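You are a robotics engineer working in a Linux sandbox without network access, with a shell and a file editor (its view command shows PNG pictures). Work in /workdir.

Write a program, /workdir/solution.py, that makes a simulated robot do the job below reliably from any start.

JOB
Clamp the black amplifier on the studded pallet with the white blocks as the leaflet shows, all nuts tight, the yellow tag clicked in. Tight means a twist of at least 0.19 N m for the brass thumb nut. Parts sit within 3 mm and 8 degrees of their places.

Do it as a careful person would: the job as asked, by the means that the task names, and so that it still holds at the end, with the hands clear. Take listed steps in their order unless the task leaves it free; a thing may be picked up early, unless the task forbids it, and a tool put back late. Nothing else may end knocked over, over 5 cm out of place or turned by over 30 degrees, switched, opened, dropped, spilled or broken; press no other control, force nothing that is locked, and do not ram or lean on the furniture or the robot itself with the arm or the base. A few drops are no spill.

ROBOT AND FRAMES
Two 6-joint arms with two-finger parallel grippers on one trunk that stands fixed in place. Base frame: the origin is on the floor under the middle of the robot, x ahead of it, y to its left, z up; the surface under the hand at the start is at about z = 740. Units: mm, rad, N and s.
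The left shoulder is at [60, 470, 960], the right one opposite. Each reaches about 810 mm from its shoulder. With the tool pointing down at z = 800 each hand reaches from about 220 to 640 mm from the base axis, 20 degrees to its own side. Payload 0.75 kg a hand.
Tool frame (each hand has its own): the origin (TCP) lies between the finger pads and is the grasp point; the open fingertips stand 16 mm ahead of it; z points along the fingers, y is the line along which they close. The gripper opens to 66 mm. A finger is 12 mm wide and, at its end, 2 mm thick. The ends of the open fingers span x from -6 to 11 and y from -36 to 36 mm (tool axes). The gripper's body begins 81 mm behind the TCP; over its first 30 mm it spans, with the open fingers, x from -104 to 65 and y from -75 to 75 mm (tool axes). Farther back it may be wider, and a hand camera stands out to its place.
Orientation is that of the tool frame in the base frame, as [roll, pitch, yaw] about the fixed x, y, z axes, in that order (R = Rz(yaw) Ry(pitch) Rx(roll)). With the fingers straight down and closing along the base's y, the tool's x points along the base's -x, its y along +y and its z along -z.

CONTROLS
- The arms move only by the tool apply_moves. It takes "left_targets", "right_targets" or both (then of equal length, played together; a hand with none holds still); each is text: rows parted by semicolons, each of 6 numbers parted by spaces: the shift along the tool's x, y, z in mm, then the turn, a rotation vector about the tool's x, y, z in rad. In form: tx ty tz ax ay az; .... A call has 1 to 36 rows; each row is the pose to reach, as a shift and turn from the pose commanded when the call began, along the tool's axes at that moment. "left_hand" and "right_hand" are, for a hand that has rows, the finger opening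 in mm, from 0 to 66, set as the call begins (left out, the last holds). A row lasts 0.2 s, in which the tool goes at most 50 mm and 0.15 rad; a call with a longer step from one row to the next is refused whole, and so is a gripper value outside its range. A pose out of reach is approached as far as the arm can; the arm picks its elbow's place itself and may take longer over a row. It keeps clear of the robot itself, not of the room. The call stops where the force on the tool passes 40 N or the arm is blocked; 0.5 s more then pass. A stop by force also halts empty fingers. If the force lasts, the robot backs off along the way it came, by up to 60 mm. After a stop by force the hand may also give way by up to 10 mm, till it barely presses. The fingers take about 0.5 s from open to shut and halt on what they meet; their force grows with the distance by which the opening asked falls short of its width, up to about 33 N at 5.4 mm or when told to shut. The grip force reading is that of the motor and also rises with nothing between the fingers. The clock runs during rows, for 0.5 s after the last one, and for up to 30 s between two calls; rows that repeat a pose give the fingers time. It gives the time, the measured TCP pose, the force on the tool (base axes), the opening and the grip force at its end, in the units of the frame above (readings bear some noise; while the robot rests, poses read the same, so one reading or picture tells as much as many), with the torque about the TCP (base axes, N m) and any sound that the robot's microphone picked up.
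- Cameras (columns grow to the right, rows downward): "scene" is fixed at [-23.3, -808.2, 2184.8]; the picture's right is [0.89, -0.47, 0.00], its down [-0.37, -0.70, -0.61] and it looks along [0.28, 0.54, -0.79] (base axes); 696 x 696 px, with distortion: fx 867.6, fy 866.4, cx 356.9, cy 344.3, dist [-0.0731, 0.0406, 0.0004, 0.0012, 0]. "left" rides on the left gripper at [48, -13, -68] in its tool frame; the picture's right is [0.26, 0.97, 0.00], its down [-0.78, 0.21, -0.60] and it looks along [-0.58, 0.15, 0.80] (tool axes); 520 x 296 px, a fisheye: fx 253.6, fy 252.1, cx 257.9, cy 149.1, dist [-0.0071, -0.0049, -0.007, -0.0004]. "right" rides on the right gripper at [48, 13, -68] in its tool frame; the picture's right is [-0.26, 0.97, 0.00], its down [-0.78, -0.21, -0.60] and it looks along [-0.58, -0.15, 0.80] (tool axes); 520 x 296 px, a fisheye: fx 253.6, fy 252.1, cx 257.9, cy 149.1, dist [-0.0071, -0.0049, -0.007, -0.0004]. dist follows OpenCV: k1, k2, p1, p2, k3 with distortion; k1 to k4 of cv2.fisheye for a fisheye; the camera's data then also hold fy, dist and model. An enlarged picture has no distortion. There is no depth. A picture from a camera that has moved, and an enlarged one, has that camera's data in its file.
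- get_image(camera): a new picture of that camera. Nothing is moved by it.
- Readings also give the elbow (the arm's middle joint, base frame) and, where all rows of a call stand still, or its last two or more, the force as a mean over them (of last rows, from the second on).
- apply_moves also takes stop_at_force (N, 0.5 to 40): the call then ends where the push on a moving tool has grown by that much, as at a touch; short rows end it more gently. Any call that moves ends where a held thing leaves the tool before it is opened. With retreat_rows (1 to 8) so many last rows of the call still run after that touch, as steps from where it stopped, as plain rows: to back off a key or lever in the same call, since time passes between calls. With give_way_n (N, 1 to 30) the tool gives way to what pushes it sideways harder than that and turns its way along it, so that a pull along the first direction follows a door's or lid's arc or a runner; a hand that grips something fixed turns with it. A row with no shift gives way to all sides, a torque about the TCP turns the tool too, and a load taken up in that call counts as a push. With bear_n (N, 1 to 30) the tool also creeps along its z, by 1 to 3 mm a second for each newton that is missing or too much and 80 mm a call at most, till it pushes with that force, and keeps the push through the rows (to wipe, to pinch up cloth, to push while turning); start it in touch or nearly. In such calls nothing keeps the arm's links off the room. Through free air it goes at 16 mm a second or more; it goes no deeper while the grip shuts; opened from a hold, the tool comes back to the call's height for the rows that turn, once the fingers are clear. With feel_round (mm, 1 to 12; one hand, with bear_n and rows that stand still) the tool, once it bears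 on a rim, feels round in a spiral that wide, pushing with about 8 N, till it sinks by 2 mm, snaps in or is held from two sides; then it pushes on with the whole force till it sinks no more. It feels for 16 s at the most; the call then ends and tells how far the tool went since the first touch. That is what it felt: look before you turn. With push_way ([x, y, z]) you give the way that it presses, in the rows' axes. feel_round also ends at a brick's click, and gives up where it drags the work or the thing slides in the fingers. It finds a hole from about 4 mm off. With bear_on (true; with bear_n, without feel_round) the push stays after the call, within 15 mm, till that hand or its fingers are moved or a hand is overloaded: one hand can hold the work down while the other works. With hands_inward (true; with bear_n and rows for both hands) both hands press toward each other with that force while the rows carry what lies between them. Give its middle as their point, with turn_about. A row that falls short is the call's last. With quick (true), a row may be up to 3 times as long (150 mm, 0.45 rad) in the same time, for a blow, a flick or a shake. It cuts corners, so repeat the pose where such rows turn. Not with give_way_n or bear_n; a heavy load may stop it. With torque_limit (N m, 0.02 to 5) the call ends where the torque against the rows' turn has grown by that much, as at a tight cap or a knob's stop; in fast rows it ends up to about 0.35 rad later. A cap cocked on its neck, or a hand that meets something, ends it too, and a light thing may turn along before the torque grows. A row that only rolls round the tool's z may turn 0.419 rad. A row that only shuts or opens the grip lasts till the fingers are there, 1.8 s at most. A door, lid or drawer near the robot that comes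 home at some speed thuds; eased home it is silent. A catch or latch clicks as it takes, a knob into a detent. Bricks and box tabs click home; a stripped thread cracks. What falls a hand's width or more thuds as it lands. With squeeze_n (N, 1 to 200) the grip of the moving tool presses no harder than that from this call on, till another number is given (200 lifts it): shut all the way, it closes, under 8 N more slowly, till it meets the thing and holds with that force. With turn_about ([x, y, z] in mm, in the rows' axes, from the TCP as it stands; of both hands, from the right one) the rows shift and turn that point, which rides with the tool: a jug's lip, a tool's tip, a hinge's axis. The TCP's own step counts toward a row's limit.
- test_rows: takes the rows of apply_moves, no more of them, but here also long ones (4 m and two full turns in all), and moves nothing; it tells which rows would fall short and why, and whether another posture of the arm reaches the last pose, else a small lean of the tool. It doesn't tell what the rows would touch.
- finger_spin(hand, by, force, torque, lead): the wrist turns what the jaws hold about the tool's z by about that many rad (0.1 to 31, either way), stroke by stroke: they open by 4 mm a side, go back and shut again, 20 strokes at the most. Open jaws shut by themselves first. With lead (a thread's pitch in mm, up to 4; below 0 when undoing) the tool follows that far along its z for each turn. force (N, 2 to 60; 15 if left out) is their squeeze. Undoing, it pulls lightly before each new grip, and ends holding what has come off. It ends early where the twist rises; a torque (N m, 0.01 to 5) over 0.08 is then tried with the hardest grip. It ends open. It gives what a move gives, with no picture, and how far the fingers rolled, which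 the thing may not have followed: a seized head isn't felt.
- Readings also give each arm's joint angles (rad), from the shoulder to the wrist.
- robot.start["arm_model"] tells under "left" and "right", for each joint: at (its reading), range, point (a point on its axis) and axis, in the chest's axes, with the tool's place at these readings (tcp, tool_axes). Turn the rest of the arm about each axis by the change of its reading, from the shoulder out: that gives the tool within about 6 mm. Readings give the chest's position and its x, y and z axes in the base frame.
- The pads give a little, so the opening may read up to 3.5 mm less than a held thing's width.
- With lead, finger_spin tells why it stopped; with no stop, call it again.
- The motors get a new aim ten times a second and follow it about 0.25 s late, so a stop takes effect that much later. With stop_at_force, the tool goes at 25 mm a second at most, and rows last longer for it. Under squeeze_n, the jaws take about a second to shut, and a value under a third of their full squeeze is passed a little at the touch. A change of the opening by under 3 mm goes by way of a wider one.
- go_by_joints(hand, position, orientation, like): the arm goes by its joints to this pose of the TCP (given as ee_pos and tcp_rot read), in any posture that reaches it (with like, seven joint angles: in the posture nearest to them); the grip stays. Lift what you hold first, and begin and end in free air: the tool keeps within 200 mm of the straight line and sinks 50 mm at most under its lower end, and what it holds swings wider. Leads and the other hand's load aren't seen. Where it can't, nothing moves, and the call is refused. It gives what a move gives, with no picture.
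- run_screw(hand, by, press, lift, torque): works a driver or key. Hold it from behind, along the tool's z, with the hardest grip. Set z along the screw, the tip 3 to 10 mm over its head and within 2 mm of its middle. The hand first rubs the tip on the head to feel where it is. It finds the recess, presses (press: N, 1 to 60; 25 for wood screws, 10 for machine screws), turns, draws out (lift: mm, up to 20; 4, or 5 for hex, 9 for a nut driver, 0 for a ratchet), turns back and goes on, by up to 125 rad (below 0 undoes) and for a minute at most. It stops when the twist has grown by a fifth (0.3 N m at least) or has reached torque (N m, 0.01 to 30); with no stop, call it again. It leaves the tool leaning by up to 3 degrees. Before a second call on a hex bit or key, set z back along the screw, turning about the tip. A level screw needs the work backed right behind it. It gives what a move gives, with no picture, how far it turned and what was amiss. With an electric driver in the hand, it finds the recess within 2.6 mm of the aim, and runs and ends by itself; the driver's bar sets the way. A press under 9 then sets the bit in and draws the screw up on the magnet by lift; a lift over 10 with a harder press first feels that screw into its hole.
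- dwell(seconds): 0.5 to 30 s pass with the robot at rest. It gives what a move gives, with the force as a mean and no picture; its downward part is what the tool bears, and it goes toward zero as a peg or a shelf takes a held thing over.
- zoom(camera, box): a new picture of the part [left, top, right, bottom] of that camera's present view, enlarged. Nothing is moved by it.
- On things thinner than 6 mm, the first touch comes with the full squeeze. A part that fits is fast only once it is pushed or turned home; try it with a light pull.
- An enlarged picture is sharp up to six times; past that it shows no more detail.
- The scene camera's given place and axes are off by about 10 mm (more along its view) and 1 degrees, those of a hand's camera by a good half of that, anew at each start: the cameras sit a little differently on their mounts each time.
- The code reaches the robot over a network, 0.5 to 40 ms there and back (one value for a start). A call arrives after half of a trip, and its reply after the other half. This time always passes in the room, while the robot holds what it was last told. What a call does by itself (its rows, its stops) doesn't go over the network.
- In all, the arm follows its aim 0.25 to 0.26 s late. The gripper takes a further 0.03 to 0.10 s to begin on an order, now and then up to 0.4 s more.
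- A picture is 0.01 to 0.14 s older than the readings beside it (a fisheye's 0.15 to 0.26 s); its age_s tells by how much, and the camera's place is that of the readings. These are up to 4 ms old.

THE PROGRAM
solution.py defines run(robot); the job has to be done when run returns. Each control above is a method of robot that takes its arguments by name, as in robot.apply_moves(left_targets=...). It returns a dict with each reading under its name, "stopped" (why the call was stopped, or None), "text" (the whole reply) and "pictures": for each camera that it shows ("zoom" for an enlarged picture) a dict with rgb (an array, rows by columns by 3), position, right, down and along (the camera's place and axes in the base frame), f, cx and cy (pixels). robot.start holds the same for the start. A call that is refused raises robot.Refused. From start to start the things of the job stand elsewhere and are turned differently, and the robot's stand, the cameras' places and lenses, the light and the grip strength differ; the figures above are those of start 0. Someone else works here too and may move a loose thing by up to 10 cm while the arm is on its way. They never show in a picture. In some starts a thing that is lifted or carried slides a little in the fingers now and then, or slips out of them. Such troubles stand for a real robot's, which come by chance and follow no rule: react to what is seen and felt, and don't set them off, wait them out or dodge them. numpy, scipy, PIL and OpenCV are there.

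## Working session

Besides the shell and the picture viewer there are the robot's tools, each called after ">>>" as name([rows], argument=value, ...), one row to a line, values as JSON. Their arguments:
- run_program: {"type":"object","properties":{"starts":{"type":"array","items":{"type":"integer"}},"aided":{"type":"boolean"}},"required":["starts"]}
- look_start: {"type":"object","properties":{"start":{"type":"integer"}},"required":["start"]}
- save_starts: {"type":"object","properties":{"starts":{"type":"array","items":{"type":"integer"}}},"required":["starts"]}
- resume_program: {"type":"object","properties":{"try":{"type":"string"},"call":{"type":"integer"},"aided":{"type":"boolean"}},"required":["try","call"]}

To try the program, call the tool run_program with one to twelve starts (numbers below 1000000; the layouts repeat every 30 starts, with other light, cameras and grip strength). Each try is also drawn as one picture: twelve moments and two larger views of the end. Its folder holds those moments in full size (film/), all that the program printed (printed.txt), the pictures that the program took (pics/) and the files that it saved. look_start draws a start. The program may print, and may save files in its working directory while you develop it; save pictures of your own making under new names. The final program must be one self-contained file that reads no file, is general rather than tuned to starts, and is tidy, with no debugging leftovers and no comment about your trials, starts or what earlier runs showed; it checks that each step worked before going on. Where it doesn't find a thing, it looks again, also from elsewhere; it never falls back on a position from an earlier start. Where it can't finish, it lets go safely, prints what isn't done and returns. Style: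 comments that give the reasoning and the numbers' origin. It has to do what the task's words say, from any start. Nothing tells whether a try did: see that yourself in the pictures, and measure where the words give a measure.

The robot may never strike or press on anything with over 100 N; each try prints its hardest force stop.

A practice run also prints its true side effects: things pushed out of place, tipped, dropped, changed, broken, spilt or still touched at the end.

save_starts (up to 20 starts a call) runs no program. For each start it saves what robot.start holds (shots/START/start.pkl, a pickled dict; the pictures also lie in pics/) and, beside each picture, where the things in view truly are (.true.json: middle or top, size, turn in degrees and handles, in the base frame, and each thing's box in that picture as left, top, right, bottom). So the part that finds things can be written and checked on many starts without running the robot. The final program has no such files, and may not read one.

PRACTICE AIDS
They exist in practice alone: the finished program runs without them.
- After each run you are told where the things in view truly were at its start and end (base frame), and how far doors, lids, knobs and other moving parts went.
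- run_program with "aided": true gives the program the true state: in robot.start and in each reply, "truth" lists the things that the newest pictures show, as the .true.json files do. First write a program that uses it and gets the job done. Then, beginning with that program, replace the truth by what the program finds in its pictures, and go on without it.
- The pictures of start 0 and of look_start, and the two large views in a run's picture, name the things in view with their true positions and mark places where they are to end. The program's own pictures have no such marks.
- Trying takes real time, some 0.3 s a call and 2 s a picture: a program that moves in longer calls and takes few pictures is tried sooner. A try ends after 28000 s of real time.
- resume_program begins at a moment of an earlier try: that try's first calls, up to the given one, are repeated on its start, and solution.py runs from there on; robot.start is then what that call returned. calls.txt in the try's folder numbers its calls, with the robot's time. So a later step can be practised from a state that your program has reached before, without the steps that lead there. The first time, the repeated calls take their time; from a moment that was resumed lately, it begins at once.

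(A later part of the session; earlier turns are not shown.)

```bash
cd /workdir; cat src/20_vision.py src/25_fingers.py src/30_arm.py
```

```text
# ---------------------------------------------------------------------------
# Pictures, and fitting a shape's edges to them.
# ---------------------------------------------------------------------------

def sample(image, pixels):
    """Bilinear values of an image at an n x m array of pixels."""
    return cv2.remap(image, pixels.astype(np.float32), None, cv2.INTER_LINEAR,
                     borderMode=cv2.BORDER_REPLICATE)


class Picture:
    """A picture with its lens model. Points are in the camera's frame."""

    def __init__(self, data, green=None):
        self.rgb, self.green = np.asarray(data["rgb"]), green           # green: the table's colour
        self.size = np.array(self.rgb.shape[1::-1])
        self.focal = np.array([data["f"], data.get("fy", data["f"])])
        self.centre = np.array([data["cx"], data["cy"]])
        self.lens = data.get("model")
        self.dist = np.array(data.get("dist", ()), float)
        axes = np.array([data["right"], data["down"], data["along"]]).T
        self.pose = pose(data["position"], Rotation.from_matrix(axes).as_matrix())
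        # Square roots of the colours: shadows then count less and noise is even.
        r, g, b = np.sqrt(self.rgb.astype(np.float32)).transpose(2, 0, 1)
        self.channels = cv2.GaussianBlur(np.dstack([(r + g + b) / 3, (r + g) / 2 - b]), (0, 0), 0.6)
        # Where the picture shows the room; a fisheye has black corners.
        self.open = np.ones(self.rgb.shape[:2], np.uint8)
        if self.lens == "fisheye":
            rays = self.rays(np.dstack(np.meshgrid(*map(np.arange, self.size))))
            self.open[rays[..., 2] < np.cos(1.0)] = 0
        self._gradients = {}

    def _bend(self, angle):
        return angle * (1 + sum(k * angle ** (2 * i + 2) for i, k in enumerate(self.dist)))

    def _distort(self, xy):
        k1, k2, p1, p2, k3 = self.dist
        x, y = xy[..., 0], xy[..., 1]
        r2 = np.minimum(x * x + y * y, 1)
        scale = 1 + r2 * (k1 + r2 * (k2 + r2 * k3))
        return np.stack([x * scale + 2 * p1 * x * y + p2 * (r2 + 2 * x * x),
                         y * scale + 2 * p2 * x * y + p1 * (r2 + 2 * y * y)], -1)

    def project(self, points):
        if self.lens == "fisheye":
            radius = norm(points[..., :2], axis=-1) + 1e-9
            angle = np.arctan2(radius, points[..., 2])
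            bent = self._bend(np.minimum(angle, 1.3)) + np.maximum(angle - 1.3, 0)
            xy = points[..., :2] * (bent / radius)[..., None]
        else:
            xy = points[..., :2] / np.maximum(points[..., 2:], 1e-3)
            if self.lens:
                xy = self._distort(xy)
        return xy * self.focal + self.centre

    def rays(self, pixels):
        seen = (np.asarray(pixels, float) - self.centre) / self.focal
        if self.lens == "fisheye":
            radius = norm(seen, axis=-1) + 1e-9
            angle = radius.copy()
            for _ in range(4):
                angle += radius - self._bend(np.minimum(angle, 1.3))
            return np.concatenate([seen * (np.sin(angle) / radius)[..., None], np.cos(angle)[..., None]], -1)
        xy = seen.copy()
        for _ in range(4 if self.lens else 0):
            xy += seen - self._distort(xy)
        rays = np.concatenate([xy, np.ones_like(xy[..., :1])], -1)
        return rays / norm(rays, axis=-1)[..., None]

    def shows(self, pixels, margin=3):
        inside = ((pixels > margin) & (pixels < self.size - 1 - margin)).all(-1)
        index = np.clip(np.rint(pixels), 0, self.size - 1).astype(int)
        return inside & (self.open[index[..., 1], index[..., 0]] > 0)

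    def gradients(self, blur):
        """Both channels' slopes along x and y, scaled to the height of a step."""
        if blur not in self._gradients:
            image = cv2.GaussianBlur(self.channels, (0, 0), blur)
            dy, dx = np.gradient(image, axis=(0, 1))
            self._gradients[blur] = np.dstack([dx, dy]) * np.float32(2.5 * np.hypot(blur, 0.9))
        return self._gradients[blur]


class Fit:
    """A shape's pose in the camera's frame, its covariance, and how well it matches."""

    def __init__(self, T, covariance, matched, visible):
        self.T, self.covariance, self.matched, self.visible = T, covariance, matched, visible
        self.share = matched / max(visible, 1)


def edge_pixels(picture, shape, T, screens):
    """The shape's visible edge points: pixel, normal, slope by a step of T, channel, sign.

    screens are (shape, pose in the camera's frame) of things that may hide it.
    """
    rows = shape.edges(inv(T)[:3, 3])
    points = apply(T, rows[:, :3])
    pixel = picture.project(points)
    keep = picture.shows(pixel) & (points[:, 2] > 10)
    for other, place in screens:
        back = inv(place)
        keep[keep] = ~other.hides(apply(back, points[keep]), back[:3, 3], grow=1.5)
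    rows, points, pixel = rows[keep], points[keep], pixel[keep]
    by_shift = np.stack([picture.project(points + 0.01 * T[:3, i]) - pixel for i in range(3)], -1) / 0.01
    slope = np.concatenate([by_shift, np.cross(rows[:, None, :3], by_shift)], -1)
    tangent = np.einsum("nij,nj->ni", by_shift, rows[:, 3:6])
    normal = tangent[:, ::-1] * (1, -1) / (norm(tangent, axis=1)[:, None] + 1e-9)
    normal *= np.sign(np.einsum("ni,nij,nj->n", normal, by_shift, rows[:, 6:9]))[:, None]
    return pixel, normal, slope, rows[:, 9].astype(int), rows[:, 10]


def signed(values, channel, sign):
    """From both channels' slopes (n x m x 2) the one that tells; sign 0 takes any."""
    own = np.where(channel[:, None] == LIGHT, values[..., 0], values[..., 1]) * sign[:, None]
    return np.where(sign[:, None] == 0, np.hypot(values[..., 0], 1.5 * values[..., 1]), own)


def search(picture, shape, T, covariance, screens=()):
    """Roughly the pose, within the covariance, at which most edges lie on edges.

    Random steps are scored on a blurred picture; the best of them give the
    spread and the blur of the next round.
    """
    random = np.random.default_rng(0)
    for _ in range(7):
        pixel, normal, slope, channel, sign = edge_pixels(picture, shape, T, screens)
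        if len(pixel) < 12:
            break
        use = slice(None, None, 1 + len(pixel) // 160)
        pixel, normal, slope, channel, sign = pixel[use], normal[use], slope[use], channel[use], sign[use]
        reach = np.sqrt(np.einsum("ni,nij,jk,nlk,nl->n", normal, slope, covariance, slope, normal,
                                  optimize=True).mean())
        if reach < 1.2:
            break
        steps = random.multivariate_normal(np.zeros(6), covariance, 900, method="eigh")
        steps[0] = 0
        found = sample(picture.gradients(1 if reach < 4 else 2 if reach < 8 else 4),
                       pixel[:, None] + (slope @ steps.T).transpose(0, 2, 1))
        across = found[..., :2] * normal[:, None, :1] + found[..., 2:] * normal[:, None, 1:]
        strength = np.maximum(signed(across, channel, sign), 0)
        best = steps[np.argsort(-(strength / (strength + 1.5)).sum(0))[:20]]
        middle = best[:4].mean(0)
        covariance = 0.7 * (best - middle).T @ (best - middle) / len(best) + 0.05 * covariance
        T = T @ motion(middle)
    return T


def refine(picture, shape, T, expected, covariance, screens=(), radii=(6, 4, 3, 2)):
    """Least squares on the distances to the nearest fitting edges, with a prior."""
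    prior = inv(covariance)
    information, matched, visible = prior, 0, 0
    for radius in radii:
        pixel, normal, slope, channel, sign = edge_pixels(picture, shape, T, screens)
        visible = len(pixel)
        if visible < 12:
            return Fit(T, covariance, 0, visible)
        offsets = np.arange(-radius - 1, radius + 1.1, 0.5)
        profile = sample(picture.channels, pixel[:, None] + offsets[:, None] * normal[:, None])
        rise = signed(profile[:, 2:] - profile[:, :-2], channel, sign)
        before, here, after = rise[:, :-2], rise[:, 1:-1], rise[:, 2:]
        peak = (here >= before) & (here > after) & (here > 0.12)         # the grain stays below this
        place = offsets[2:-2] + 0.25 * (before - after) / np.minimum(before - 2 * here + after, -1e-6)
        # A weak ripple beside a strong edge comes from the camera's sharpening.
        merit = np.where(peak & (here > 0.25 * here.max(1, keepdims=True)), here / (np.abs(here) + 0.4), 0)
        along = np.einsum("ni,nij->nj", normal, slope)
        off_prior, step, rows = step_of(inv(expected) @ T), np.zeros(6), np.arange(visible)
        for scale in (0.5 * radius, 0.35 * radius, 0.25 * radius):
            miss = place - (along @ step)[:, None]
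            weight = merit / (1 + (miss / scale) ** 2) ** 2
            best = weight.argmax(1)
            # Neighbouring points err together, so each is trusted to 1 px only.
            weight = weight[rows, best]
            information = prior + (along.T * weight) @ along
            step = np.linalg.solve(information, along.T @ (weight * place[rows, best]) - prior @ off_prior)
        # An edge matches within a pixel, or within the 0.4 mm to which the shapes are known.
        matched = int(((abs(miss[rows, best]) < np.maximum(1, 0.4 * norm(along[:, :3], axis=1))) & (weight > 0)).sum())
        T = T @ motion(step)
    return Fit(T, inv(information), matched, visible)


def locate(picture, shape, expected, covariance, screens=()):
    """Fit the shape near where it is expected; the covariance is in its own frame."""
    fit = refine(picture, shape, search(picture, shape, expected, covariance, screens),
                 expected, covariance, screens)
    other = refine(picture, shape, expected, expected, covariance, screens)
    return fit if fit.share > other.share else other


class Fingers:
    """Both fingers at an opening, in the tool's frame (measured in the hand's pictures).

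    Each is a wedge: 9.8 mm wide and 2 mm thick at its tip, and growing from there.
    """

    def __init__(self, opening):
        self.inner = opening / 2 + 0.1

    def section(self, back):
        """Low and high x, inner and outer |y| at so many mm behind the tip."""
        return -1.9 - 0.355 * back, 7.9 + 0.2 * back, self.inner + 0.1 * back, self.inner + 2.06 + 0.437 * back

    def edges(self, eye):
        """Their outline, in the form of Shape.edges."""
        rows = []
        for s in (1, -1):
            def corner(back, i, j):
                section = self.section(back)
                return np.array([section[i], s * section[j], FINGER_TIP - back])
            for a, b, inward in ((corner(0, 0, 2) + (1.5, 0, 0), corner(0, 1, 2) - (1.5, 0, 0), (0, 0, -1)),
                                 (corner(2, 0, 2), corner(45, 0, 2), (1, 0, 0)),
                                 (corner(2, 1, 3), corner(30, 1, 3), (0, -s, 0))):
                rows += [[*point, *(b - a) / norm(b - a), *inward, LIGHT, -1] for point in np.linspace(a, b, 14)]
        return np.array(rows)

    def mask(self, picture, eye):
        """Strike the fingers and their knuckles from the picture's open part."""
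        for s in (1, -1):
            for backs in zip(range(0, 70, 10), range(10, 80, 10)):
                corners = []
                for back in backs:
                    x0, x1, y0, y1 = self.section(back)
                    knuckle = np.clip(back - 30, 0, 14)
                    corners += [(x, s * y, FINGER_TIP + 0.5 - back) for x in np.linspace(x0 - 0.6, x1 + 0.6, 3)
                                for y in np.linspace(y0 - 0.6, y1 + 0.6 + 1.6 * knuckle, 4)]
                points = apply(inv(eye), corners)
                points[:, 2] = np.maximum(points[:, 2], 5)
                cv2.fillConvexPoly(picture.open, cv2.convexHull(picture.project(points).astype(np.int32)), 0)


# ---------------------------------------------------------------------------
# An arm: its geometry, its hidden errors, and moving it in spite of friction.
# ---------------------------------------------------------------------------

# Link lengths and the elbow's offset angle, from robot.start["arm_model"].
UPPER_ARM, FOREARM, HAND, BEND = 305.86, 300.0, 199.75, 0.196
# The joints' ranges less a margin. The elbow is kept from stretching fully
# and the wrist from lining up with the forearm, where control gets poor.
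JOINT_LOW = np.array([-2.9, -1.7, BEND + 0.26, -2.0, 0.25, -2.9])
JOINT_HIGH = np.array([2.9, 1.19, 2.9, 2.0, 2.1, 2.9])
# How far each joint's aim must lead before friction lets it move (measured).
DEAD_BAND = np.array([5, 12, 7, 1, 1, 5]) * 1e-3
# The joints' stiffness in N mm per rad (measured by pressing on the pallet).
STIFFNESS = np.array([165, 165, 110, 16, 16, 15]) * 1e3
OPEN, FINGER_TIP = 66.0, 16.0


class Trouble(Exception):
    """A step didn't go as it should have."""


def forward(shoulder, q):
    base = rot_z(q[0])
    upper, fore = base @ rot_y(q[1] + BEND), base @ rot_y(q[1] + q[2])
    R = fore @ rot_z(q[3]) @ rot_y(q[4]) @ rot_z(q[5])
    return pose(shoulder + UPPER_ARM * upper[:, 2] + FOREARM * fore[:, 2] + HAND * R[:, 2], R)


def inverse(shoulder, T):
    """The elbow-up joints for one pose or many; out of reach, the elbow comes out straight."""
    x, y, z = np.moveaxis(T[..., :3, 3] - HAND * T[..., :3, 2] - shoulder, -1, 0)
    span, turn, slope = np.sqrt(x * x + y * y + z * z), np.arctan2(y, x), np.arctan2(np.hypot(x, y), z)
    near, far = (np.arccos(np.minimum(1, (a * a + span * span - b * b) / (2 * a * span)))
                 for a, b in ((UPPER_ARM, FOREARM), (FOREARM, UPPER_ARM)))
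    c, s, cp, sp = (v[..., None] for v in (np.cos(turn), np.sin(turn), np.cos(slope + far), np.sin(slope + far)))
    out, side, up = c * T[..., 0, :3] + s * T[..., 1, :3], c * T[..., 1, :3] - s * T[..., 0, :3], T[..., 2, :3]
    under, along = cp * out - sp * up, sp * out + cp * up               # the tool's axes, seen by the forearm
    return np.stack([turn, slope - near - BEND, near + far + BEND, np.arctan2(side[..., 2], under[..., 2]),
                     np.arccos(np.clip(along[..., 2], -1, 1)), np.arctan2(along[..., 1], -along[..., 0])], -1)


def pointing(position, heading, lean=0.0, roll=0.0):
    """A tool that points down, leans towards the heading, and is rolled about its own z."""
    return pose(position, rot_z(heading) @ rot_y(np.pi - lean) @ rot_z(roll))


class Arm:
    """Poses given to and by an arm are true ones: its known errors are taken out."""

    def __init__(self, robot, name):
        self.robot, self.name = robot, name
        self.side = 1 if name == "left" else -1
        self.shoulder = np.array([60.0, 470.0 * self.side, 960.0])
        # Six joint offsets, then the step by which the camera is off its mount.
        self.errors = np.zeros(12)
        self.mount = pose((47.55, -12.6 * self.side, -67.6), Rotation.from_euler(
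            "ZXZ", (-90 - 14.83 * self.side, 36.64, 180), degrees=True).as_matrix())
        self.mirror = np.array([-self.side, 1, 1, -self.side, 1, -self.side])
        self.heard = 0                                      # how many snaps there were
        self.read(robot.start)
        self.aim, self.aim_known = self.q.copy(), False
        self.green = None                                   # the table's colour in its camera
        self.load, self.hold = None, None                   # the part it holds, and its pose in the tool

    def read(self, reply):
        self.reply = reply
        self.q = np.delete(reply[self.name + "_joint angles"], 2) * self.mirror
        self.opening = reply[self.name + "_gripper_width"]
        self.twist = reply[self.name + "_ft_torque"][2]
        self.heard += "snap" in reply["text"] or "click" in reply["text"]
        return reply

    def tool(self, q=None, errors=None):
        errors = self.errors if errors is None else errors
        return forward(self.shoulder, (self.q if q is None else q) + errors[:6])

    def eye(self, errors=None):
        """The camera's pose in the tool's frame."""
        return self.mount @ motion((self.errors if errors is None else errors)[6:])

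    def joints(self, T):
        return wrap(inverse(self.shoulder, T) - self.errors[:6])

    def strain(self, T):
        """How awkward tool poses are: 0 when easy, about 1 when poor, infinite out of reach."""
        q = self.joints(T)
        elbow = q[..., 2] + min(self.errors[2], 0)
        fits = (q > JOINT_LOW).all(-1) & (q < JOINT_HIGH).all(-1) & (elbow > JOINT_LOW[2])
        lean = np.arccos(np.clip(-T[..., 2, 2], -1, 1))
        return np.where(fits, (lean / 0.8) ** 2 + np.maximum(0.75 - elbow, 0) ** 2 * 10
                        + 0.3 * (q[..., 5] / 2.9) ** 4 + 0.1 * q[..., 3] ** 2, np.inf)

    def reaches(self, T):
        return np.isfinite(self.strain(T))

    def nearest(self, T):
        """T, drawn towards the shoulder as far as it takes to reach it."""
        inward = -rot_z(self.heading(T[:3, 3] - HAND * T[:3, 2]))[:, 0]
        return next((shifted(T, d * inward) for d in range(0, 200, 2) if self.reaches(shifted(T, d * inward))), T)

    def heading(self, point):
        return np.arctan2(point[1] - self.shoulder[1], point[0] - self.shoulder[0])

    def radius(self, point):
        return norm(np.asarray(point)[:2] - self.shoulder[:2])

    def sag(self, q):
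        """How far the soft joints hang below their aim (measured; it grows with the reach)."""
        radius = self.radius(forward(self.shoulder, q)[:3, 3])
        return np.array([0, 0.042, 0.016, 0, 0, 0]) * radius * 1e-3

    def play(self, aims, opening=None, **options):
        """Send rows that take the joints' aims through the given values."""
        for first in range(0, len(aims), 36):
            part = aims[first:first + 36]
            back = inv(forward(self.shoulder, self.aim))
            rows = [" ".join(f"{v:.5f}" for v in step_of(back @ forward(self.shoulder, q))) for q in part]
            arguments = {self.name + "_targets": ";".join(rows), **options}
            if opening is not None:
                arguments[self.name + "_hand"] = float(np.clip(opening, 0, OPEN))
            reply = self.read(self.robot.apply_moves(**arguments))
            self.aim = part[-1]
            log("play", self.name, self.aim, self.q, options, {k: v for k, v in reply.items() if k not in ("pictures", "truth")})
            if reply["stopped"] or "bear_n" in options or "out of reach" in reply["text"]:
                self.lose_aim("torque_limit" in options)
                if reply["stopped"] and not options.keys() & {"bear_n", "torque_limit"}:
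                    raise Trouble(f"the {self.name} arm was stopped: {reply['stopped']}")
                break
        return reply

    def lose_aim(self, leans):
        """The robot has changed its aim by itself: to where the joints are, so that the arm
        leans on what it holds, or, after a push, to where it barely presses."""
        self.aim, self.aim_known = self.q - (0 if leans else self.sag(self.q)), False

    def set_aim(self):
        """Rows are relative, so a lost aim is set anew, in free air, by an absolute move."""
        if not self.aim_known:
            T = forward(self.shoulder, self.aim)
            try:
                self.read(self.robot.go_by_joints(
                    hand=self.name, position=T[:3, 3].tolist(),
                    orientation=Rotation.from_matrix(T[:3, :3]).as_euler("xyz").tolist(),
                    like=np.insert(self.aim * self.mirror, 2, 0).tolist()))
                self.aim_known = True
            except self.robot.Refused:
                pass

    def line(self, start, end, step):
        """Aims along a straight line; the joints lead the turn, so it keeps to their ranges."""
        a, b = forward(self.shoulder, start), forward(self.shoulder, end)
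        turn = abs(end - start)
        count = int(max(norm(b[:3, 3] - a[:3, 3]) / step, turn[:5].max() / 0.1,
                        (turn[3:].sum() + turn[0] + abs((end - start)[1:3].sum())) / 0.115)) + 1
        aims = []
        for s in np.arange(1, count) / count:
            between = start + s * (end - start)
            T = pose(a[:3, 3] + s * (b[:3, 3] - a[:3, 3]), forward(self.shoulder, between)[:3, :3])
            q = inverse(self.shoulder, T)
            aims.append(q if q[2] > BEND + 0.1 and abs(q - between).max() < 1 else between)
        return aims + [end]

    def go(self, *poses, step=32.0, rest=1, **options):
        """Go through the poses. Each joint's aim leads it by what its friction takes."""
        path = [self.q]
        for T in poses:                                     # a corner is given twice, or it would be cut
            path += path[1:][-1:] + self.line(path[-1], self.joints(T), step)
        lead = np.clip(self.aim + self.sag(self.q) - self.q, -0.8 * DEAD_BAND, 0.8 * DEAD_BAND)
        aims = []
        for before, q in zip(path, path[1:]):
            lead = np.clip(lead + 12 * (q - before), -0.8 * DEAD_BAND, 0.8 * DEAD_BAND)
            aims.append(q - self.sag(q) + lead)
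        return self.play(self.line(self.aim, aims[0], 48) + aims[1:] + aims[-1:] * rest, **options)

    def miss(self, T):
        """How far the tool is from T, as a step in the base's axes."""
        now = self.tool()
        return np.r_[T[:3, 3] - now[:3, 3], Rotation.from_matrix(T[:3, :3] @ now[:3, :3].T).as_rotvec()]

    def settle(self, T, within=0.8, tries=4):
        """Come to T closely: each joint that is off gets an aim just past its dead band."""
        q = self.joints(T)
        for _ in range(tries):
            miss = self.miss(T)
            if norm(miss[:2]) < within and abs(miss[2]) < 2 * within and norm(miss[3:]) < 0.012:
                break
            off = q - self.q
            lead = q - self.sag(q) + 0.8 * DEAD_BAND * np.sign(off)
            further = self.aim + 0.7 * off
            aim = np.where(off > 0, np.maximum(lead, further), np.minimum(lead, further))
            aim = np.where(abs(off) > np.array([0.6, 0.6, 0.8, 1.5, 1.5, 3]) * 1e-3, aim, self.aim)
            self.play(self.line(self.aim, aim, 30) + [aim] * 2)

    def relax(self):
        """Take the aim back to where the tool is, so that it won't jump when it is let go."""
        self.go(self.tool())

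    def press(self, force):
        """Press down from where the tool is. Aiming lower would also push sideways, as the
        joints differ in stiffness, so each joint leads by what its own torque needs."""
        levers = [forward(self.shoulder, self.q + step)[2, 3] - forward(self.shoulder, self.q)[2, 3]
                  for step in 1e-5 * np.eye(6)]
        return self.play([self.q - self.sag(self.q) - force * np.array(levers) / 1e-5 / STIFFNESS] * 3)

    def roll(self, angle, step=0.4, **options):
        """Turn the wrist's last joint alone to this angle."""
        angles = np.linspace(self.aim[5], angle, int(abs(angle - self.aim[5]) / step) + 2)[1:]
        return self.play([np.r_[self.aim[:5], a] for a in (*angles, angle)], **options)

    def grip(self, opening, **options):
        return self.play([self.aim] * 4, opening, **options)

    def look(self, box=None, masked=True):
        """A picture, or an enlarged part of it, with the fingers masked out."""
        if box is None:
            reply = self.robot.get_image(camera=self.name)
        else:
            reply = self.robot.zoom(camera=self.name, box=box)
        picture = Picture(reply["pictures"][self.name if box is None else "zoom"], self.green)
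        log("look", self.name, self.q, self.errors, self.opening, reply["pictures"][self.name if box is None else "zoom"], self.green, reply.get("truth"))
        picture.pose = self.tool() @ self.eye()
        if masked:
            Fingers(self.opening).mask(picture, self.eye())
        return picture
```

```bash
cd /workdir; cat src/35_calibration.py src/40_parts.py src/50_room.py src/55_route.py
```

```text
# ---------------------------------------------------------------------------
# Calibration. The hands truly lie up to 6 degrees from where they are read.
# Joint offsets and a misplaced camera explain that, and views of the pallet
# and of the fingers tell both.
# ---------------------------------------------------------------------------

TABLE = 740.0
PALLET, CLOSE_UP = pallet_shape(), [130, 10, 410, 290]


def solve(residuals, x, rounds=4):
    """Gauss-Newton; gives the solution and its covariance."""
    for _ in range(rounds):
        r = residuals(x)
        J = np.array([residuals(x + step) - r for step in 1e-5 * np.eye(len(x))]).T / 1e-5
        covariance = inv(J.T @ J)
        x = x - covariance @ J.T @ r
    return x, covariance


def whitener(covariance):
    return inv(np.linalg.cholesky(covariance))


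class Calibration:
    """The unknowns are both arms' errors and the pallet's x, y, z and yaw."""

    def __init__(self, arms, pallet):
        self.arms, self.views = arms, []
        self.x = self.first = np.r_[np.zeros(24), pallet[:3, 3], yaw_of(pallet)]
        arm = np.r_[np.full(6, 2 * DEG), np.full(3, 3.0), np.full(3, 0.7 * DEG)]
        self.deviation = np.r_[arm, arm, 25, 25, 1.5, 4 * DEG]
        self.covariance = np.diag(self.deviation ** 2)

    def predict(self, x, arm, q):
        """The pallet (or, without joints, the tool) in the frame of the arm's camera."""
        errors = x[:24].reshape(2, 12)[self.arms.index(arm)]
        if q is None:
            return inv(arm.eye(errors))
        return inv(arm.tool(q, errors) @ arm.eye(errors)) @ flat(*x[24:])

    def residuals(self, x):
        parts = [W @ step_of(back @ self.predict(x, arm, q)) for arm, q, back, W in self.views]
        # A view that fits far worse than it should counts less and less.
        return np.concatenate([(x - self.first) / self.deviation]
                              + [r / (1 + r @ r / 40) ** 0.25 for r in parts])

    def add(self, arm, q, fit, slack):
        self.views.append((arm, q, inv(fit.T), whitener(fit.covariance + carried(inv(fit.T), slack))))
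        self.x, self.covariance = solve(self.residuals, self.x)
        for arm, errors in zip(self.arms, self.x[:24].reshape(2, 12)):
            arm.errors = errors

    def doubt(self, arm):
        """Covariance of the pallet's pose as the arm's camera will see it."""
        back = inv(self.predict(self.x, arm, arm.q))
        J = np.array([step_of(back @ self.predict(self.x + step, arm, arm.q))
                      for step in 1e-5 * np.eye(len(self.x))]).T / 1e-5
        return J @ self.covariance @ J.T

    def view_pallet(self, arm):
        picture = arm.look()
        fit = locate(picture, PALLET, self.predict(self.x, arm, arm.q), 2 * self.doubt(arm) + spread(1.5, 0.4))
        good = fit.share > 0.6 and fit.matched > 60
        if good:
            self.add(arm, arm.q, fit, spread(0.4, 0.1))
        log("calview", arm.name, fit.matched, fit.visible)
        return good

    def view_fingers(self, arm):
        picture = arm.look(CLOSE_UP, masked=False)
        fit = locate(picture, Fingers(arm.opening), inv(arm.mount), carried(arm.mount, spread(3, 1)))
        if fit.share > 0.7:
            self.add(arm, None, fit, spread(0.2, 0.1))
        log("calfinger", arm.name, fit.matched, fit.visible)
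        return fit.share > 0.7

    def tour(self, arm):
        """Views from above the pallet in which each joint takes different angles."""
        for along, height, turn, lean, roll in ((-150, 220, 0, 0, 0), (-60, 110, 0, 0, 0), (-30, 100, 0, 0, 1.3),
                                                (0, 100, 0, 0, 2.5), (0, 100, 0.9, 0.4, 0), (20, 100, 0, 0.5, 0),
                                                (0, 100, -0.9, 0.4, 0), (0, 100, 0, 0, -2.5), (-30, 100, 0, 0, -1.3),
                                                (-170, 100, 0, 0, 0)):
            pallet = flat(*self.x[24:])
            heading = arm.heading(pallet[:3, 3])
            for radius in np.arange(arm.radius(pallet[:3, 3]) + along, 200, -10):
                place = arm.shoulder + radius * rot_z(heading)[:, 0]
                T = pointing((*place[:2], TABLE + PLATE + height), heading + turn, lean, roll)
                if arm.reaches(shifted(T, 15 * rot_z(heading)[:, 0])):
                    arm.go(T, rest=2)
                    if along == -60:
                        self.view_fingers(arm)
                    self.view_pallet(arm)
                    break


# ---------------------------------------------------------------------------
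# The kinds of parts: how each may be held, and where it belongs.
# ---------------------------------------------------------------------------

GREEN, WHITE, BLACK, BLUE, GOLD, GREY = range(1, 7) # the classes of a pixel's colour
PAD = 3.0                                           # the fingertips' middle, along the tool's x
ACROSS_X, ACROSS_Y, ACROSS_Z = rot_z(np.pi / 2), np.eye(3), rot_x(np.pi / 2)
ALL_ROUND = [rot_z(a) for a in np.arange(12) * np.pi / 12]
TURNS = np.array([flat(0, 0, 0, a) for a in np.arange(24) * np.pi / 12])


def stances(shape, is_round):
    """The poses in which a shape lies still on a level ground, the upright one first:
    on those faces of its hull that have its centre of mass well above them."""
    ring = [(np.cos(a), np.sin(a)) for a in np.arange(0.5, 24) * np.pi / 12]
    corners = np.array([corner for box in shape.boxes for corner in itertools.product(*box.T)]
                       + [(x + r * c, y + r * s, z) for x, y, r, *ends in shape.cylinders for c, s in ring for z in ends])
    inside = np.random.default_rng(0).uniform(corners.min(0), corners.max(0), (20000, 3))
    centre = inside[shape.distance(inside) < 0].mean(0)
    faces = np.unique(ConvexHull(corners).equations.round(3) + 0.0, axis=0)
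    found = [np.eye(4)]
    for *down, offset in faces:
        foot = centre - (centre @ down + offset) * np.array(down)
        if (faces[:, :3] @ foot + faces[:, 3]).max() < 0.05 and not any(
                abs(T[2, 2] + down[2]) < 0.1 if is_round else T[2, :3] @ down < -0.99 for T in found):
            R = Rotation.align_vectors([-UP], [down])[0].as_matrix()
            found.append(pose((0, 0, -offset) - (R @ centre) * (1, 1, 0), R))
    return found


class Kind:
    """A hold is: the ways to close, the width there, the middle of the faces that
    are held, and how far past that the fingertips go along the part's x, y and z.
    Each gives grasps (tool poses in the part's frame) all round its closing axis.

    entry is how far above its seat the part first meets the pin, stud or wall that
    guides it, and places are its seats in the pallet's frame.
    """

    def __init__(self, name, shape, colour, holds, entry=0.0, places=(), is_round=False):
        self.name, self.shape, self.colour = name, shape, colour
        self.entry, self.places, self.is_round = entry, places, is_round
        grasps, widths = [], []
        for ways, width, middle, depth in holds:
            for way, pitch, flip in itertools.product(ways, np.arange(48) * np.pi / 24, (0, np.pi)):
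                R = way @ rot_y(pitch) @ rot_z(flip)
                grasps.append(pose(middle + depth * R[:, 2], R) @ pose((-PAD, 0, -FINGER_TIP)))
                widths.append(width)
        self.grasps, self.widths = np.array(grasps), np.array(widths)
        self.stances = stances(shape, is_round)
        self.points = shape.samples[::1 + len(shape.samples) // 150, :3]
        self.middle = (self.points.min(0) + self.points.max(0)) / 2
        self.radius = norm(self.points - self.middle, axis=1).max()


REST = Kind("blue rest", rest_shape(), BLUE,
            [([ACROSS_X], 32, (0, 0, 6.5), (0, 4, 3.7))]
            + [([ACROSS_Y], 8, (0, y, 14.5), (2, 0, 2)) for y in (32, -32)],       # by a cheek
            PIN_TOP, [flat(68, 0, 0), flat(-68, 0, 0, np.pi)])
AMPLIFIER = Kind("amplifier", amplifier_shape(), BLACK, [([ACROSS_Y], 54, (0, 0, 15), (4, 0, 7))],
                 10.0, [flat(0, 0, REST_SEAT)])
BLOCK = Kind("white block", block_shape(), WHITE,
             [([ACROSS_X], 42, (0, -7.8, 9.5), (0, 2, 4.5)), ([ACROSS_Y], 26, (0, 0, 13.5), (4, 0, 1.5))],
             STUD_TOP, [flat(x, y, 0, np.pi * (y > 0)) @ flat(0, -BLOCK_HOLE, 0) for x, y in STUDS])
# A nut slides onto its stud's plain end till it meets the thread, 7 mm above the block.
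NUT = Kind("thumb nut", nut_shape(), GOLD, [(ALL_ROUND, 24.8, (0, 0, 24.5), (2.5, 2.5, 4))],
           7.5, [flat(x, y, STUD_TOP - 7.5) for x, y in STUDS], is_round=True)
TAG = Kind("yellow tag", tag_shape(), GOLD, [(ALL_ROUND, 26, (0, 0, 11.5), (2.5, 2.5, 2.5))],
           RING_TOP, [flat(*RING, 0)], is_round=True)
STUD = Kind("stud", stud_shape(), GREY, [(ALL_ROUND, 6, (0, 0, 22), (2, 2, 4))], is_round=True)
STEPS = [REST, AMPLIFIER, BLOCK, NUT, TAG]          # in the leaflet's order


class Part:
    """A loose part has a pose of its own; a fitted one has a place on the pallet."""

    def __init__(self, kind, T):
        self.kind, self.T, self.place, self.fast = kind, T, None, False

    def middle(self):
        return apply(self.T, self.kind.middle)


# ---------------------------------------------------------------------------
# What is where, and which moves keep clear of it.
# ---------------------------------------------------------------------------

def balls(low, high, radius=16.0):
    """Balls (x, y, z, radius) that fill a box and stand some mm out of it."""
    low, high = np.array(low) + 8, np.array(high) - 8
    lines = [np.linspace(a, b, int((b - a) / 20) + 2) for a, b in zip(low, high)]
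    return [(*centre, radius) for centre in itertools.product(*lines)]


# The gripper behind its fingers, as seen in the scene camera: rail, motor, the
# bracket on one side, the camera on the other, and the wrist.
GRIPPER = np.array(balls((-28, -77, -103), (25, 77, -68)) + balls((-45, -35, -135), (20, 35, -100))
                   + balls((-125, -28, -140), (-40, 28, -88)) + balls((33, -28, -85), (63, 28, -53))
                   + [(0, 0, z, 40) for z in (-150, -175, -200)])


@functools.lru_cache
def hand_balls(opening):
    fingers = []
    for back in (0, 3, 6, 10, 14, 19, 24, 30, 37, 45, 54, 64):
        x0, x1, y0, y1 = Fingers(opening).section(back)
        fingers += [(x, s * y, FINGER_TIP - back, 0.06 * back) for x in np.linspace(x0, x1, 3 + back // 12)
                    for y in np.linspace(y0, y1 + (6 if back > 40 else 0), 2 + back // 25) for s in (1, -1)]
    return np.vstack([fingers, GRIPPER])


def link_balls(arm, T):
    """The upper arm and the forearm, with the motor near its end, for the tool at T."""
    q = inverse(arm.shoulder, T)
    elbow = arm.shoulder + UPPER_ARM * (rot_z(q[0]) @ rot_y(q[1] + BEND))[:, 2]
    wrist = T[:3, 3] - HAND * T[:3, 2]
    return np.r_[np.c_[np.linspace(arm.shoulder, elbow, 10), np.full(10, 45)],
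                 np.c_[np.linspace(elbow, wrist, 13), [45] * 4 + [32] * 5 + [48] * 3 + [40]]]


def moved_balls(T, some):
    return np.c_[apply(T, some[:, :3]), some[:, 3]]


def backed(T, distance):
    """The tool drawn back along its fingers."""
    return shifted(T, -distance * T[:3, 2])


class Room:
    """The table, the pallet, the parts and the furniture, as far as they are known."""

    def __init__(self, arms):
        self.arms, self.parts = arms, []
        self.table, self.pallet, self.pallet_lost = TABLE, None, False
        self.front = self.right = self.left = None          # the table's edges
        self.furniture = []                                 # (shape, pose)

    def set_table(self, front, right, left):
        self.front, self.right, self.left = front, right, left
        # A shelf's post stands against the table's right edge, 230 mm behind its front;
        # the shelf's boards lie well above and well below the table's top.
        shelf = Shape([[(228, -40, -700), (272, 0, 1200)], [(228, -900, 235), (1000, 0, 1200)]])
        self.furniture = [(shelf, flat(front, right, self.table))]

    def set_leaflet(self, foot):
        """foot lies in the middle of its front edge; it is 420 mm wide and leans back by 35 degrees."""
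        self.furniture.append((Shape([[(0, -210, -150), (200, 210, 320)]]), foot @ pose(rotation=rot_y(35 * DEG))))

    def set_pallet(self, T):
        self.pallet, self.pallet_lost = flat(*T[:2, 3], self.table + PLATE, yaw_of(T)), False
        for part in self.parts:
            if part.place is not None:
                part.T = self.pallet @ part.place

    def on_table(self, point):
        return (point[0] > self.front and self.right < point[1] < self.left
                and self.furniture[-1][0].distance(apply(inv(self.furniture[-1][1]), point + 30 * UP)) > 0)

    def ground(self, point):
        """The height at which a loose thing lies at this place."""
        return self.table + PLATE * (PALLET.distance(apply(inv(self.pallet), (*point[:2], self.table + 5))) < 0)

    def laid(self, kind, T, on_ground=True):
        """T, made to lie level in the nearest of the kind's stances, unless it is perched on something."""
        if kind.is_round and abs(T[2, 2]) < 0.9:
            T = T @ flat(0, 0, 0, np.arctan2(T[2, 1], T[2, 0]))
        stance = max(kind.stances, key=lambda stance: stance[2, :3] @ T[2, :3])
        level, ground = T @ inv(stance), self.ground(apply(T, kind.middle))
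        if tilt_of(level) > 6 * DEG or level[2, 3] > ground + 7:
            return T
        return flat(*level[:2, 3], ground if on_ground else level[2, 3], yaw_of(level)) @ stance

    def add(self, part):
        if part:
            self.parts.append(part)

    def drop(self, part):
        self.parts = [other for other in self.parts if other is not part]

    def missing(self):
        return any(len(self.loose(kind)) < len(self.free_places(kind)) for kind in STEPS)

    def free_places(self, kind):
        return [place for place in kind.places
                if all(norm(place[:2, 3] - part.place[:2, 3]) > 10 for part in self.fitted(kind))]

    def loose(self, kind=None):
        return [part for part in self.parts if part.place is None and kind in (None, part.kind)]

    def fitted(self, kind=None):
        return [part for part in self.parts if part.place is not None and kind in (None, part.kind)]

    def things(self, without=None):
        return [(PALLET, self.pallet)] + [(part.kind.shape, part.T) for part in self.parts if part is not without]

    def gap(self, some, without=None, extra=()):
        """The least room that the balls leave, less the margin that each kind of obstacle needs."""
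        points, radii = some[:, :3], some[:, 3]
        height = points[:, 2] - radii - self.table
        gaps = [height.min() + 1]
        gaps += [(shape.distance(apply(inv(T), points)) - radii).min() - 10 for shape, T in self.furniture]
        low = height < 100                                  # nothing on the table is taller
        for shape, T in self.things(without) + list(extra):
            near = low & (norm(points - T[:3, 3], axis=1) - radii < shape.extent + 20)
            if near.any():
                gaps.append((shape.distance(apply(inv(T), points[near])) - radii[near]).min())
        return min(gaps)

    def arm_gap(self, arm, T, opening, without=None, extra=()):
        return self.gap(np.r_[moved_balls(T, hand_balls(opening)), link_balls(arm, T)], without, extra)

    def roomy_opening(self, arm, T, width, part, at, need):
        """The widest opening at which the hand can come to T round the part, lying at at, and go again."""
        for spare in (16, 10):
            opening = min(width + spare, OPEN)
            if all(self.arm_gap(arm, U, opening, part, [(part.kind.shape, at)]) > need
                   for U in (T, backed(T, 10), backed(T, 25), backed(T, 50), lifted(T, 15), lifted(T, 40))):
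                return opening
        return None

    def free_spots(self, part, keep_free=()):
        """Level places where the part may wait, with room for the fingers round it."""
        radius = part.kind.radius
        grid = itertools.product(np.arange(self.front + radius + 15, 640, 30),
                                 np.arange(self.right + radius + 15, self.left - radius - 15, 30))
        spots = np.array([(x, y, self.table) for x, y in grid])
        spots = spots[PALLET.distance(apply(inv(self.pallet), spots)) > radius + 12]
        if radius < 45 and not keep_free:
            spots = np.r_[spots, apply(self.pallet, [(x, y, 0) for x in (-108, 108) for y in (-90, -45, 0, 45, 90)]
                                       + [(x, y, 0) for x in (-60, 0, 60) for y in (-85, 85)])]
        posts = [(Shape(cylinders=PALLET.cylinders), self.pallet)]
        for shape, T in posts + self.things(part)[1:] + self.furniture + list(keep_free):
            spots = spots[shape.distance(apply(inv(T), spots + 5 * UP)) > radius + 12]
        return spots


# ---------------------------------------------------------------------------
# Planning. Many parts lie where only a leaning hand gets at them, or beyond
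# the arm that can fit them; those are put down on the way and taken anew.
# ---------------------------------------------------------------------------

Move = collections.namedtuple("Move", "part arm grasp width opening target is_last cost")
REGRASP = 1.5           # putting a part down on the way counts as much as this strain


def strains(room, kind, poses):
    """Each arm's strain in each of the kind's grasps of a part at each of the poses."""
    table = np.full((len(room.arms), len(poses), len(kind.grasps)), np.inf, np.float32)
    rise = np.einsum("ij,gjk->igk", poses[:, 2, :3], kind.grasps[:, :3, 1:3])
    i, g = np.nonzero((abs(rise[..., 0]) < 0.4) & (rise[..., 1] < -0.45))     # jaws level, hand from above
    for a, arm in enumerate(room.arms):
        table[a, i, g] = arm.strain(poses[i] @ kind.grasps[g])
    return table


def cheapest_chain(room, parts, goals, waits, need, barred):
    """The first move of the least awkward way from one of the parts to one of the goals.

    Costs come from the reach alone; clearance is checked only along the cheapest
    way, and a grasp that fails is struck out.
    """
    kind = parts[0].kind
    poses = np.array([part.T for part in parts] + list(goals) + list(waits))
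    first, ends = len(parts), len(parts) + len(goals)
    cost = strains(room, kind, poses)
    used = np.nonzero(np.isfinite(cost).any((0, 1)))[0]
    cost, openings = cost[:, :, used], {}
    for (a, i, g), value in np.ndenumerate(cost[:, :first]):
        if np.isfinite(value) and barred(room.arms[a], parts[i], kind.grasps[used[g]]):
            cost[a, i, g] += 2 * REGRASP
    while len(used):
        to_go = np.full(len(poses), np.inf, np.float32)
        to_go[first:ends] = 0
        for _ in range(4 if len(waits) else 1):
            held = (cost + to_go[:, None]).min(1)
            to_go[ends:] = (cost[:, ends:] + held[:, None]).min((0, 2), initial=np.inf) + REGRASP
        held = (cost + to_go[:, None]).min(1)
        total = cost[:, :first] + held[:, None]
        if not np.isfinite(total.min()):
            break
        a, i, g = np.unravel_index(total.argmin(), total.shape)
        part, chain = parts[i], []
        while True:
            j = (cost[a, :, g] + to_go).argmin()
            chain += [(a, i, g), (a, j, g)]
            if j < ends:
                break
            i, (a, g) = j, np.unravel_index((cost[:, j] + held).argmin(), held.shape)
        for a, i, g in chain:
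            if (a, i, g) not in openings:
                openings[a, i, g] = room.roomy_opening(room.arms[a], poses[i] @ kind.grasps[used[g]],
                                                       kind.widths[used[g]], part, poses[i], need)
            if openings[a, i, g] is None:
                cost[a, i, g] = np.inf
        if all(openings[link] for link in chain):
            a, j, g = chain[1]
            return Move(part, room.arms[a], kind.grasps[used[g]], kind.widths[used[g]],
                        (openings[chain[0]], openings[chain[1]]), poses[j], j < ends, total.min())
    return None


def plan(room, parts, goals, barred=lambda *_: False):
    """The next move that brings one of the parts (of one kind) towards one of the goals."""
    kind = parts[0].kind
    if kind.is_round:
        goals = [goal @ turn for goal in goals for turn in TURNS]
    for need in (2.2, 1.0):
        move = cheapest_chain(room, parts, goals, [], need, barred)
        if move is None or move.cost > REGRASP + 0.3:
            spots = room.free_spots(parts[0] if len(parts) == 1 else Part(kind, None))
            # The spots that both arms reach best, and some nearest to each shoulder's side.
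            far = np.array([[arm.radius(spot) for spot in spots] for arm in room.arms])
            order = [np.argsort(far.max(0))[:20], *np.argsort(abs(far - 450) + 0.5 * far[::-1], axis=1)[:, :6]]
            waits = [shifted(turn, spot) for spot in spots[np.unique(np.concatenate(order))] for turn in TURNS[::2]]
            move = cheapest_chain(room, parts, goals, waits, need, barred)
        if move:
            return move
    return None


def raised(arm, T, some, level):
    """T lifted till the balls are above the level, and drawn in if the arm needs that."""
    some = moved_balls(T, some)
    return arm.nearest(lifted(T, max(0, level - (some[:, 2] - some[:, 3]).min())))


def route(room, arm, goal, opening):
    """Poses that lead up, across and down to the goal. A load is carried as low as
    is safe, in case it slips. Where the straight way is barred, the hand goes by
    way of a place in front of the robot and turns there."""
    some = hand_balls(opening) if arm.load is None else np.r_[
        hand_balls(round(arm.opening)), np.pad(apply(arm.hold, arm.load.kind.points), ((0, 0), (0, 1)))]

    def gap(a, b):
        poses = [arm.tool(q) for q in arm.line(arm.joints(a), arm.joints(b), 15)]
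        return min(room.gap(np.r_[moved_balls(T, some), link_balls(arm, T)]) for T in poses)

    start, options = arm.tool(), []
    hub = (330, 130 * arm.side, room.table)
    turns = [pointing(hub, arm.heading(hub), 0, np.clip(arm.joints(T)[5], -2.8, 2.8)) for T in (start, goal)]
    # A moving tool strays by some 10 mm; at the ends only the room that is there can be asked for.
    first, last = (min(gap(T, T), 12) - 2 for T in (start, goal))
    for via, height in itertools.product(([], turns), (45, 62, 82, 130) if arm.load else (85, 130)):
        poses = [raised(arm, T, some, room.table + height) for T in (start, *via, goal)]
        spare = min(gap(start, poses[0]) - first, gap(poses[-1], goal) - last,
                    *(gap(a, b) - 12 for a, b in zip(poses, poses[1:])))
        options.append((spare, poses + [goal]))
        if spare >= 0:
            break
    spare, poses = max(options, key=lambda option: option[0])
    log("route", arm.name, spare, len(options), poses)
    if spare < -12:
        raise Trouble(f"the {arm.name} hand has no free way")
    return poses
```

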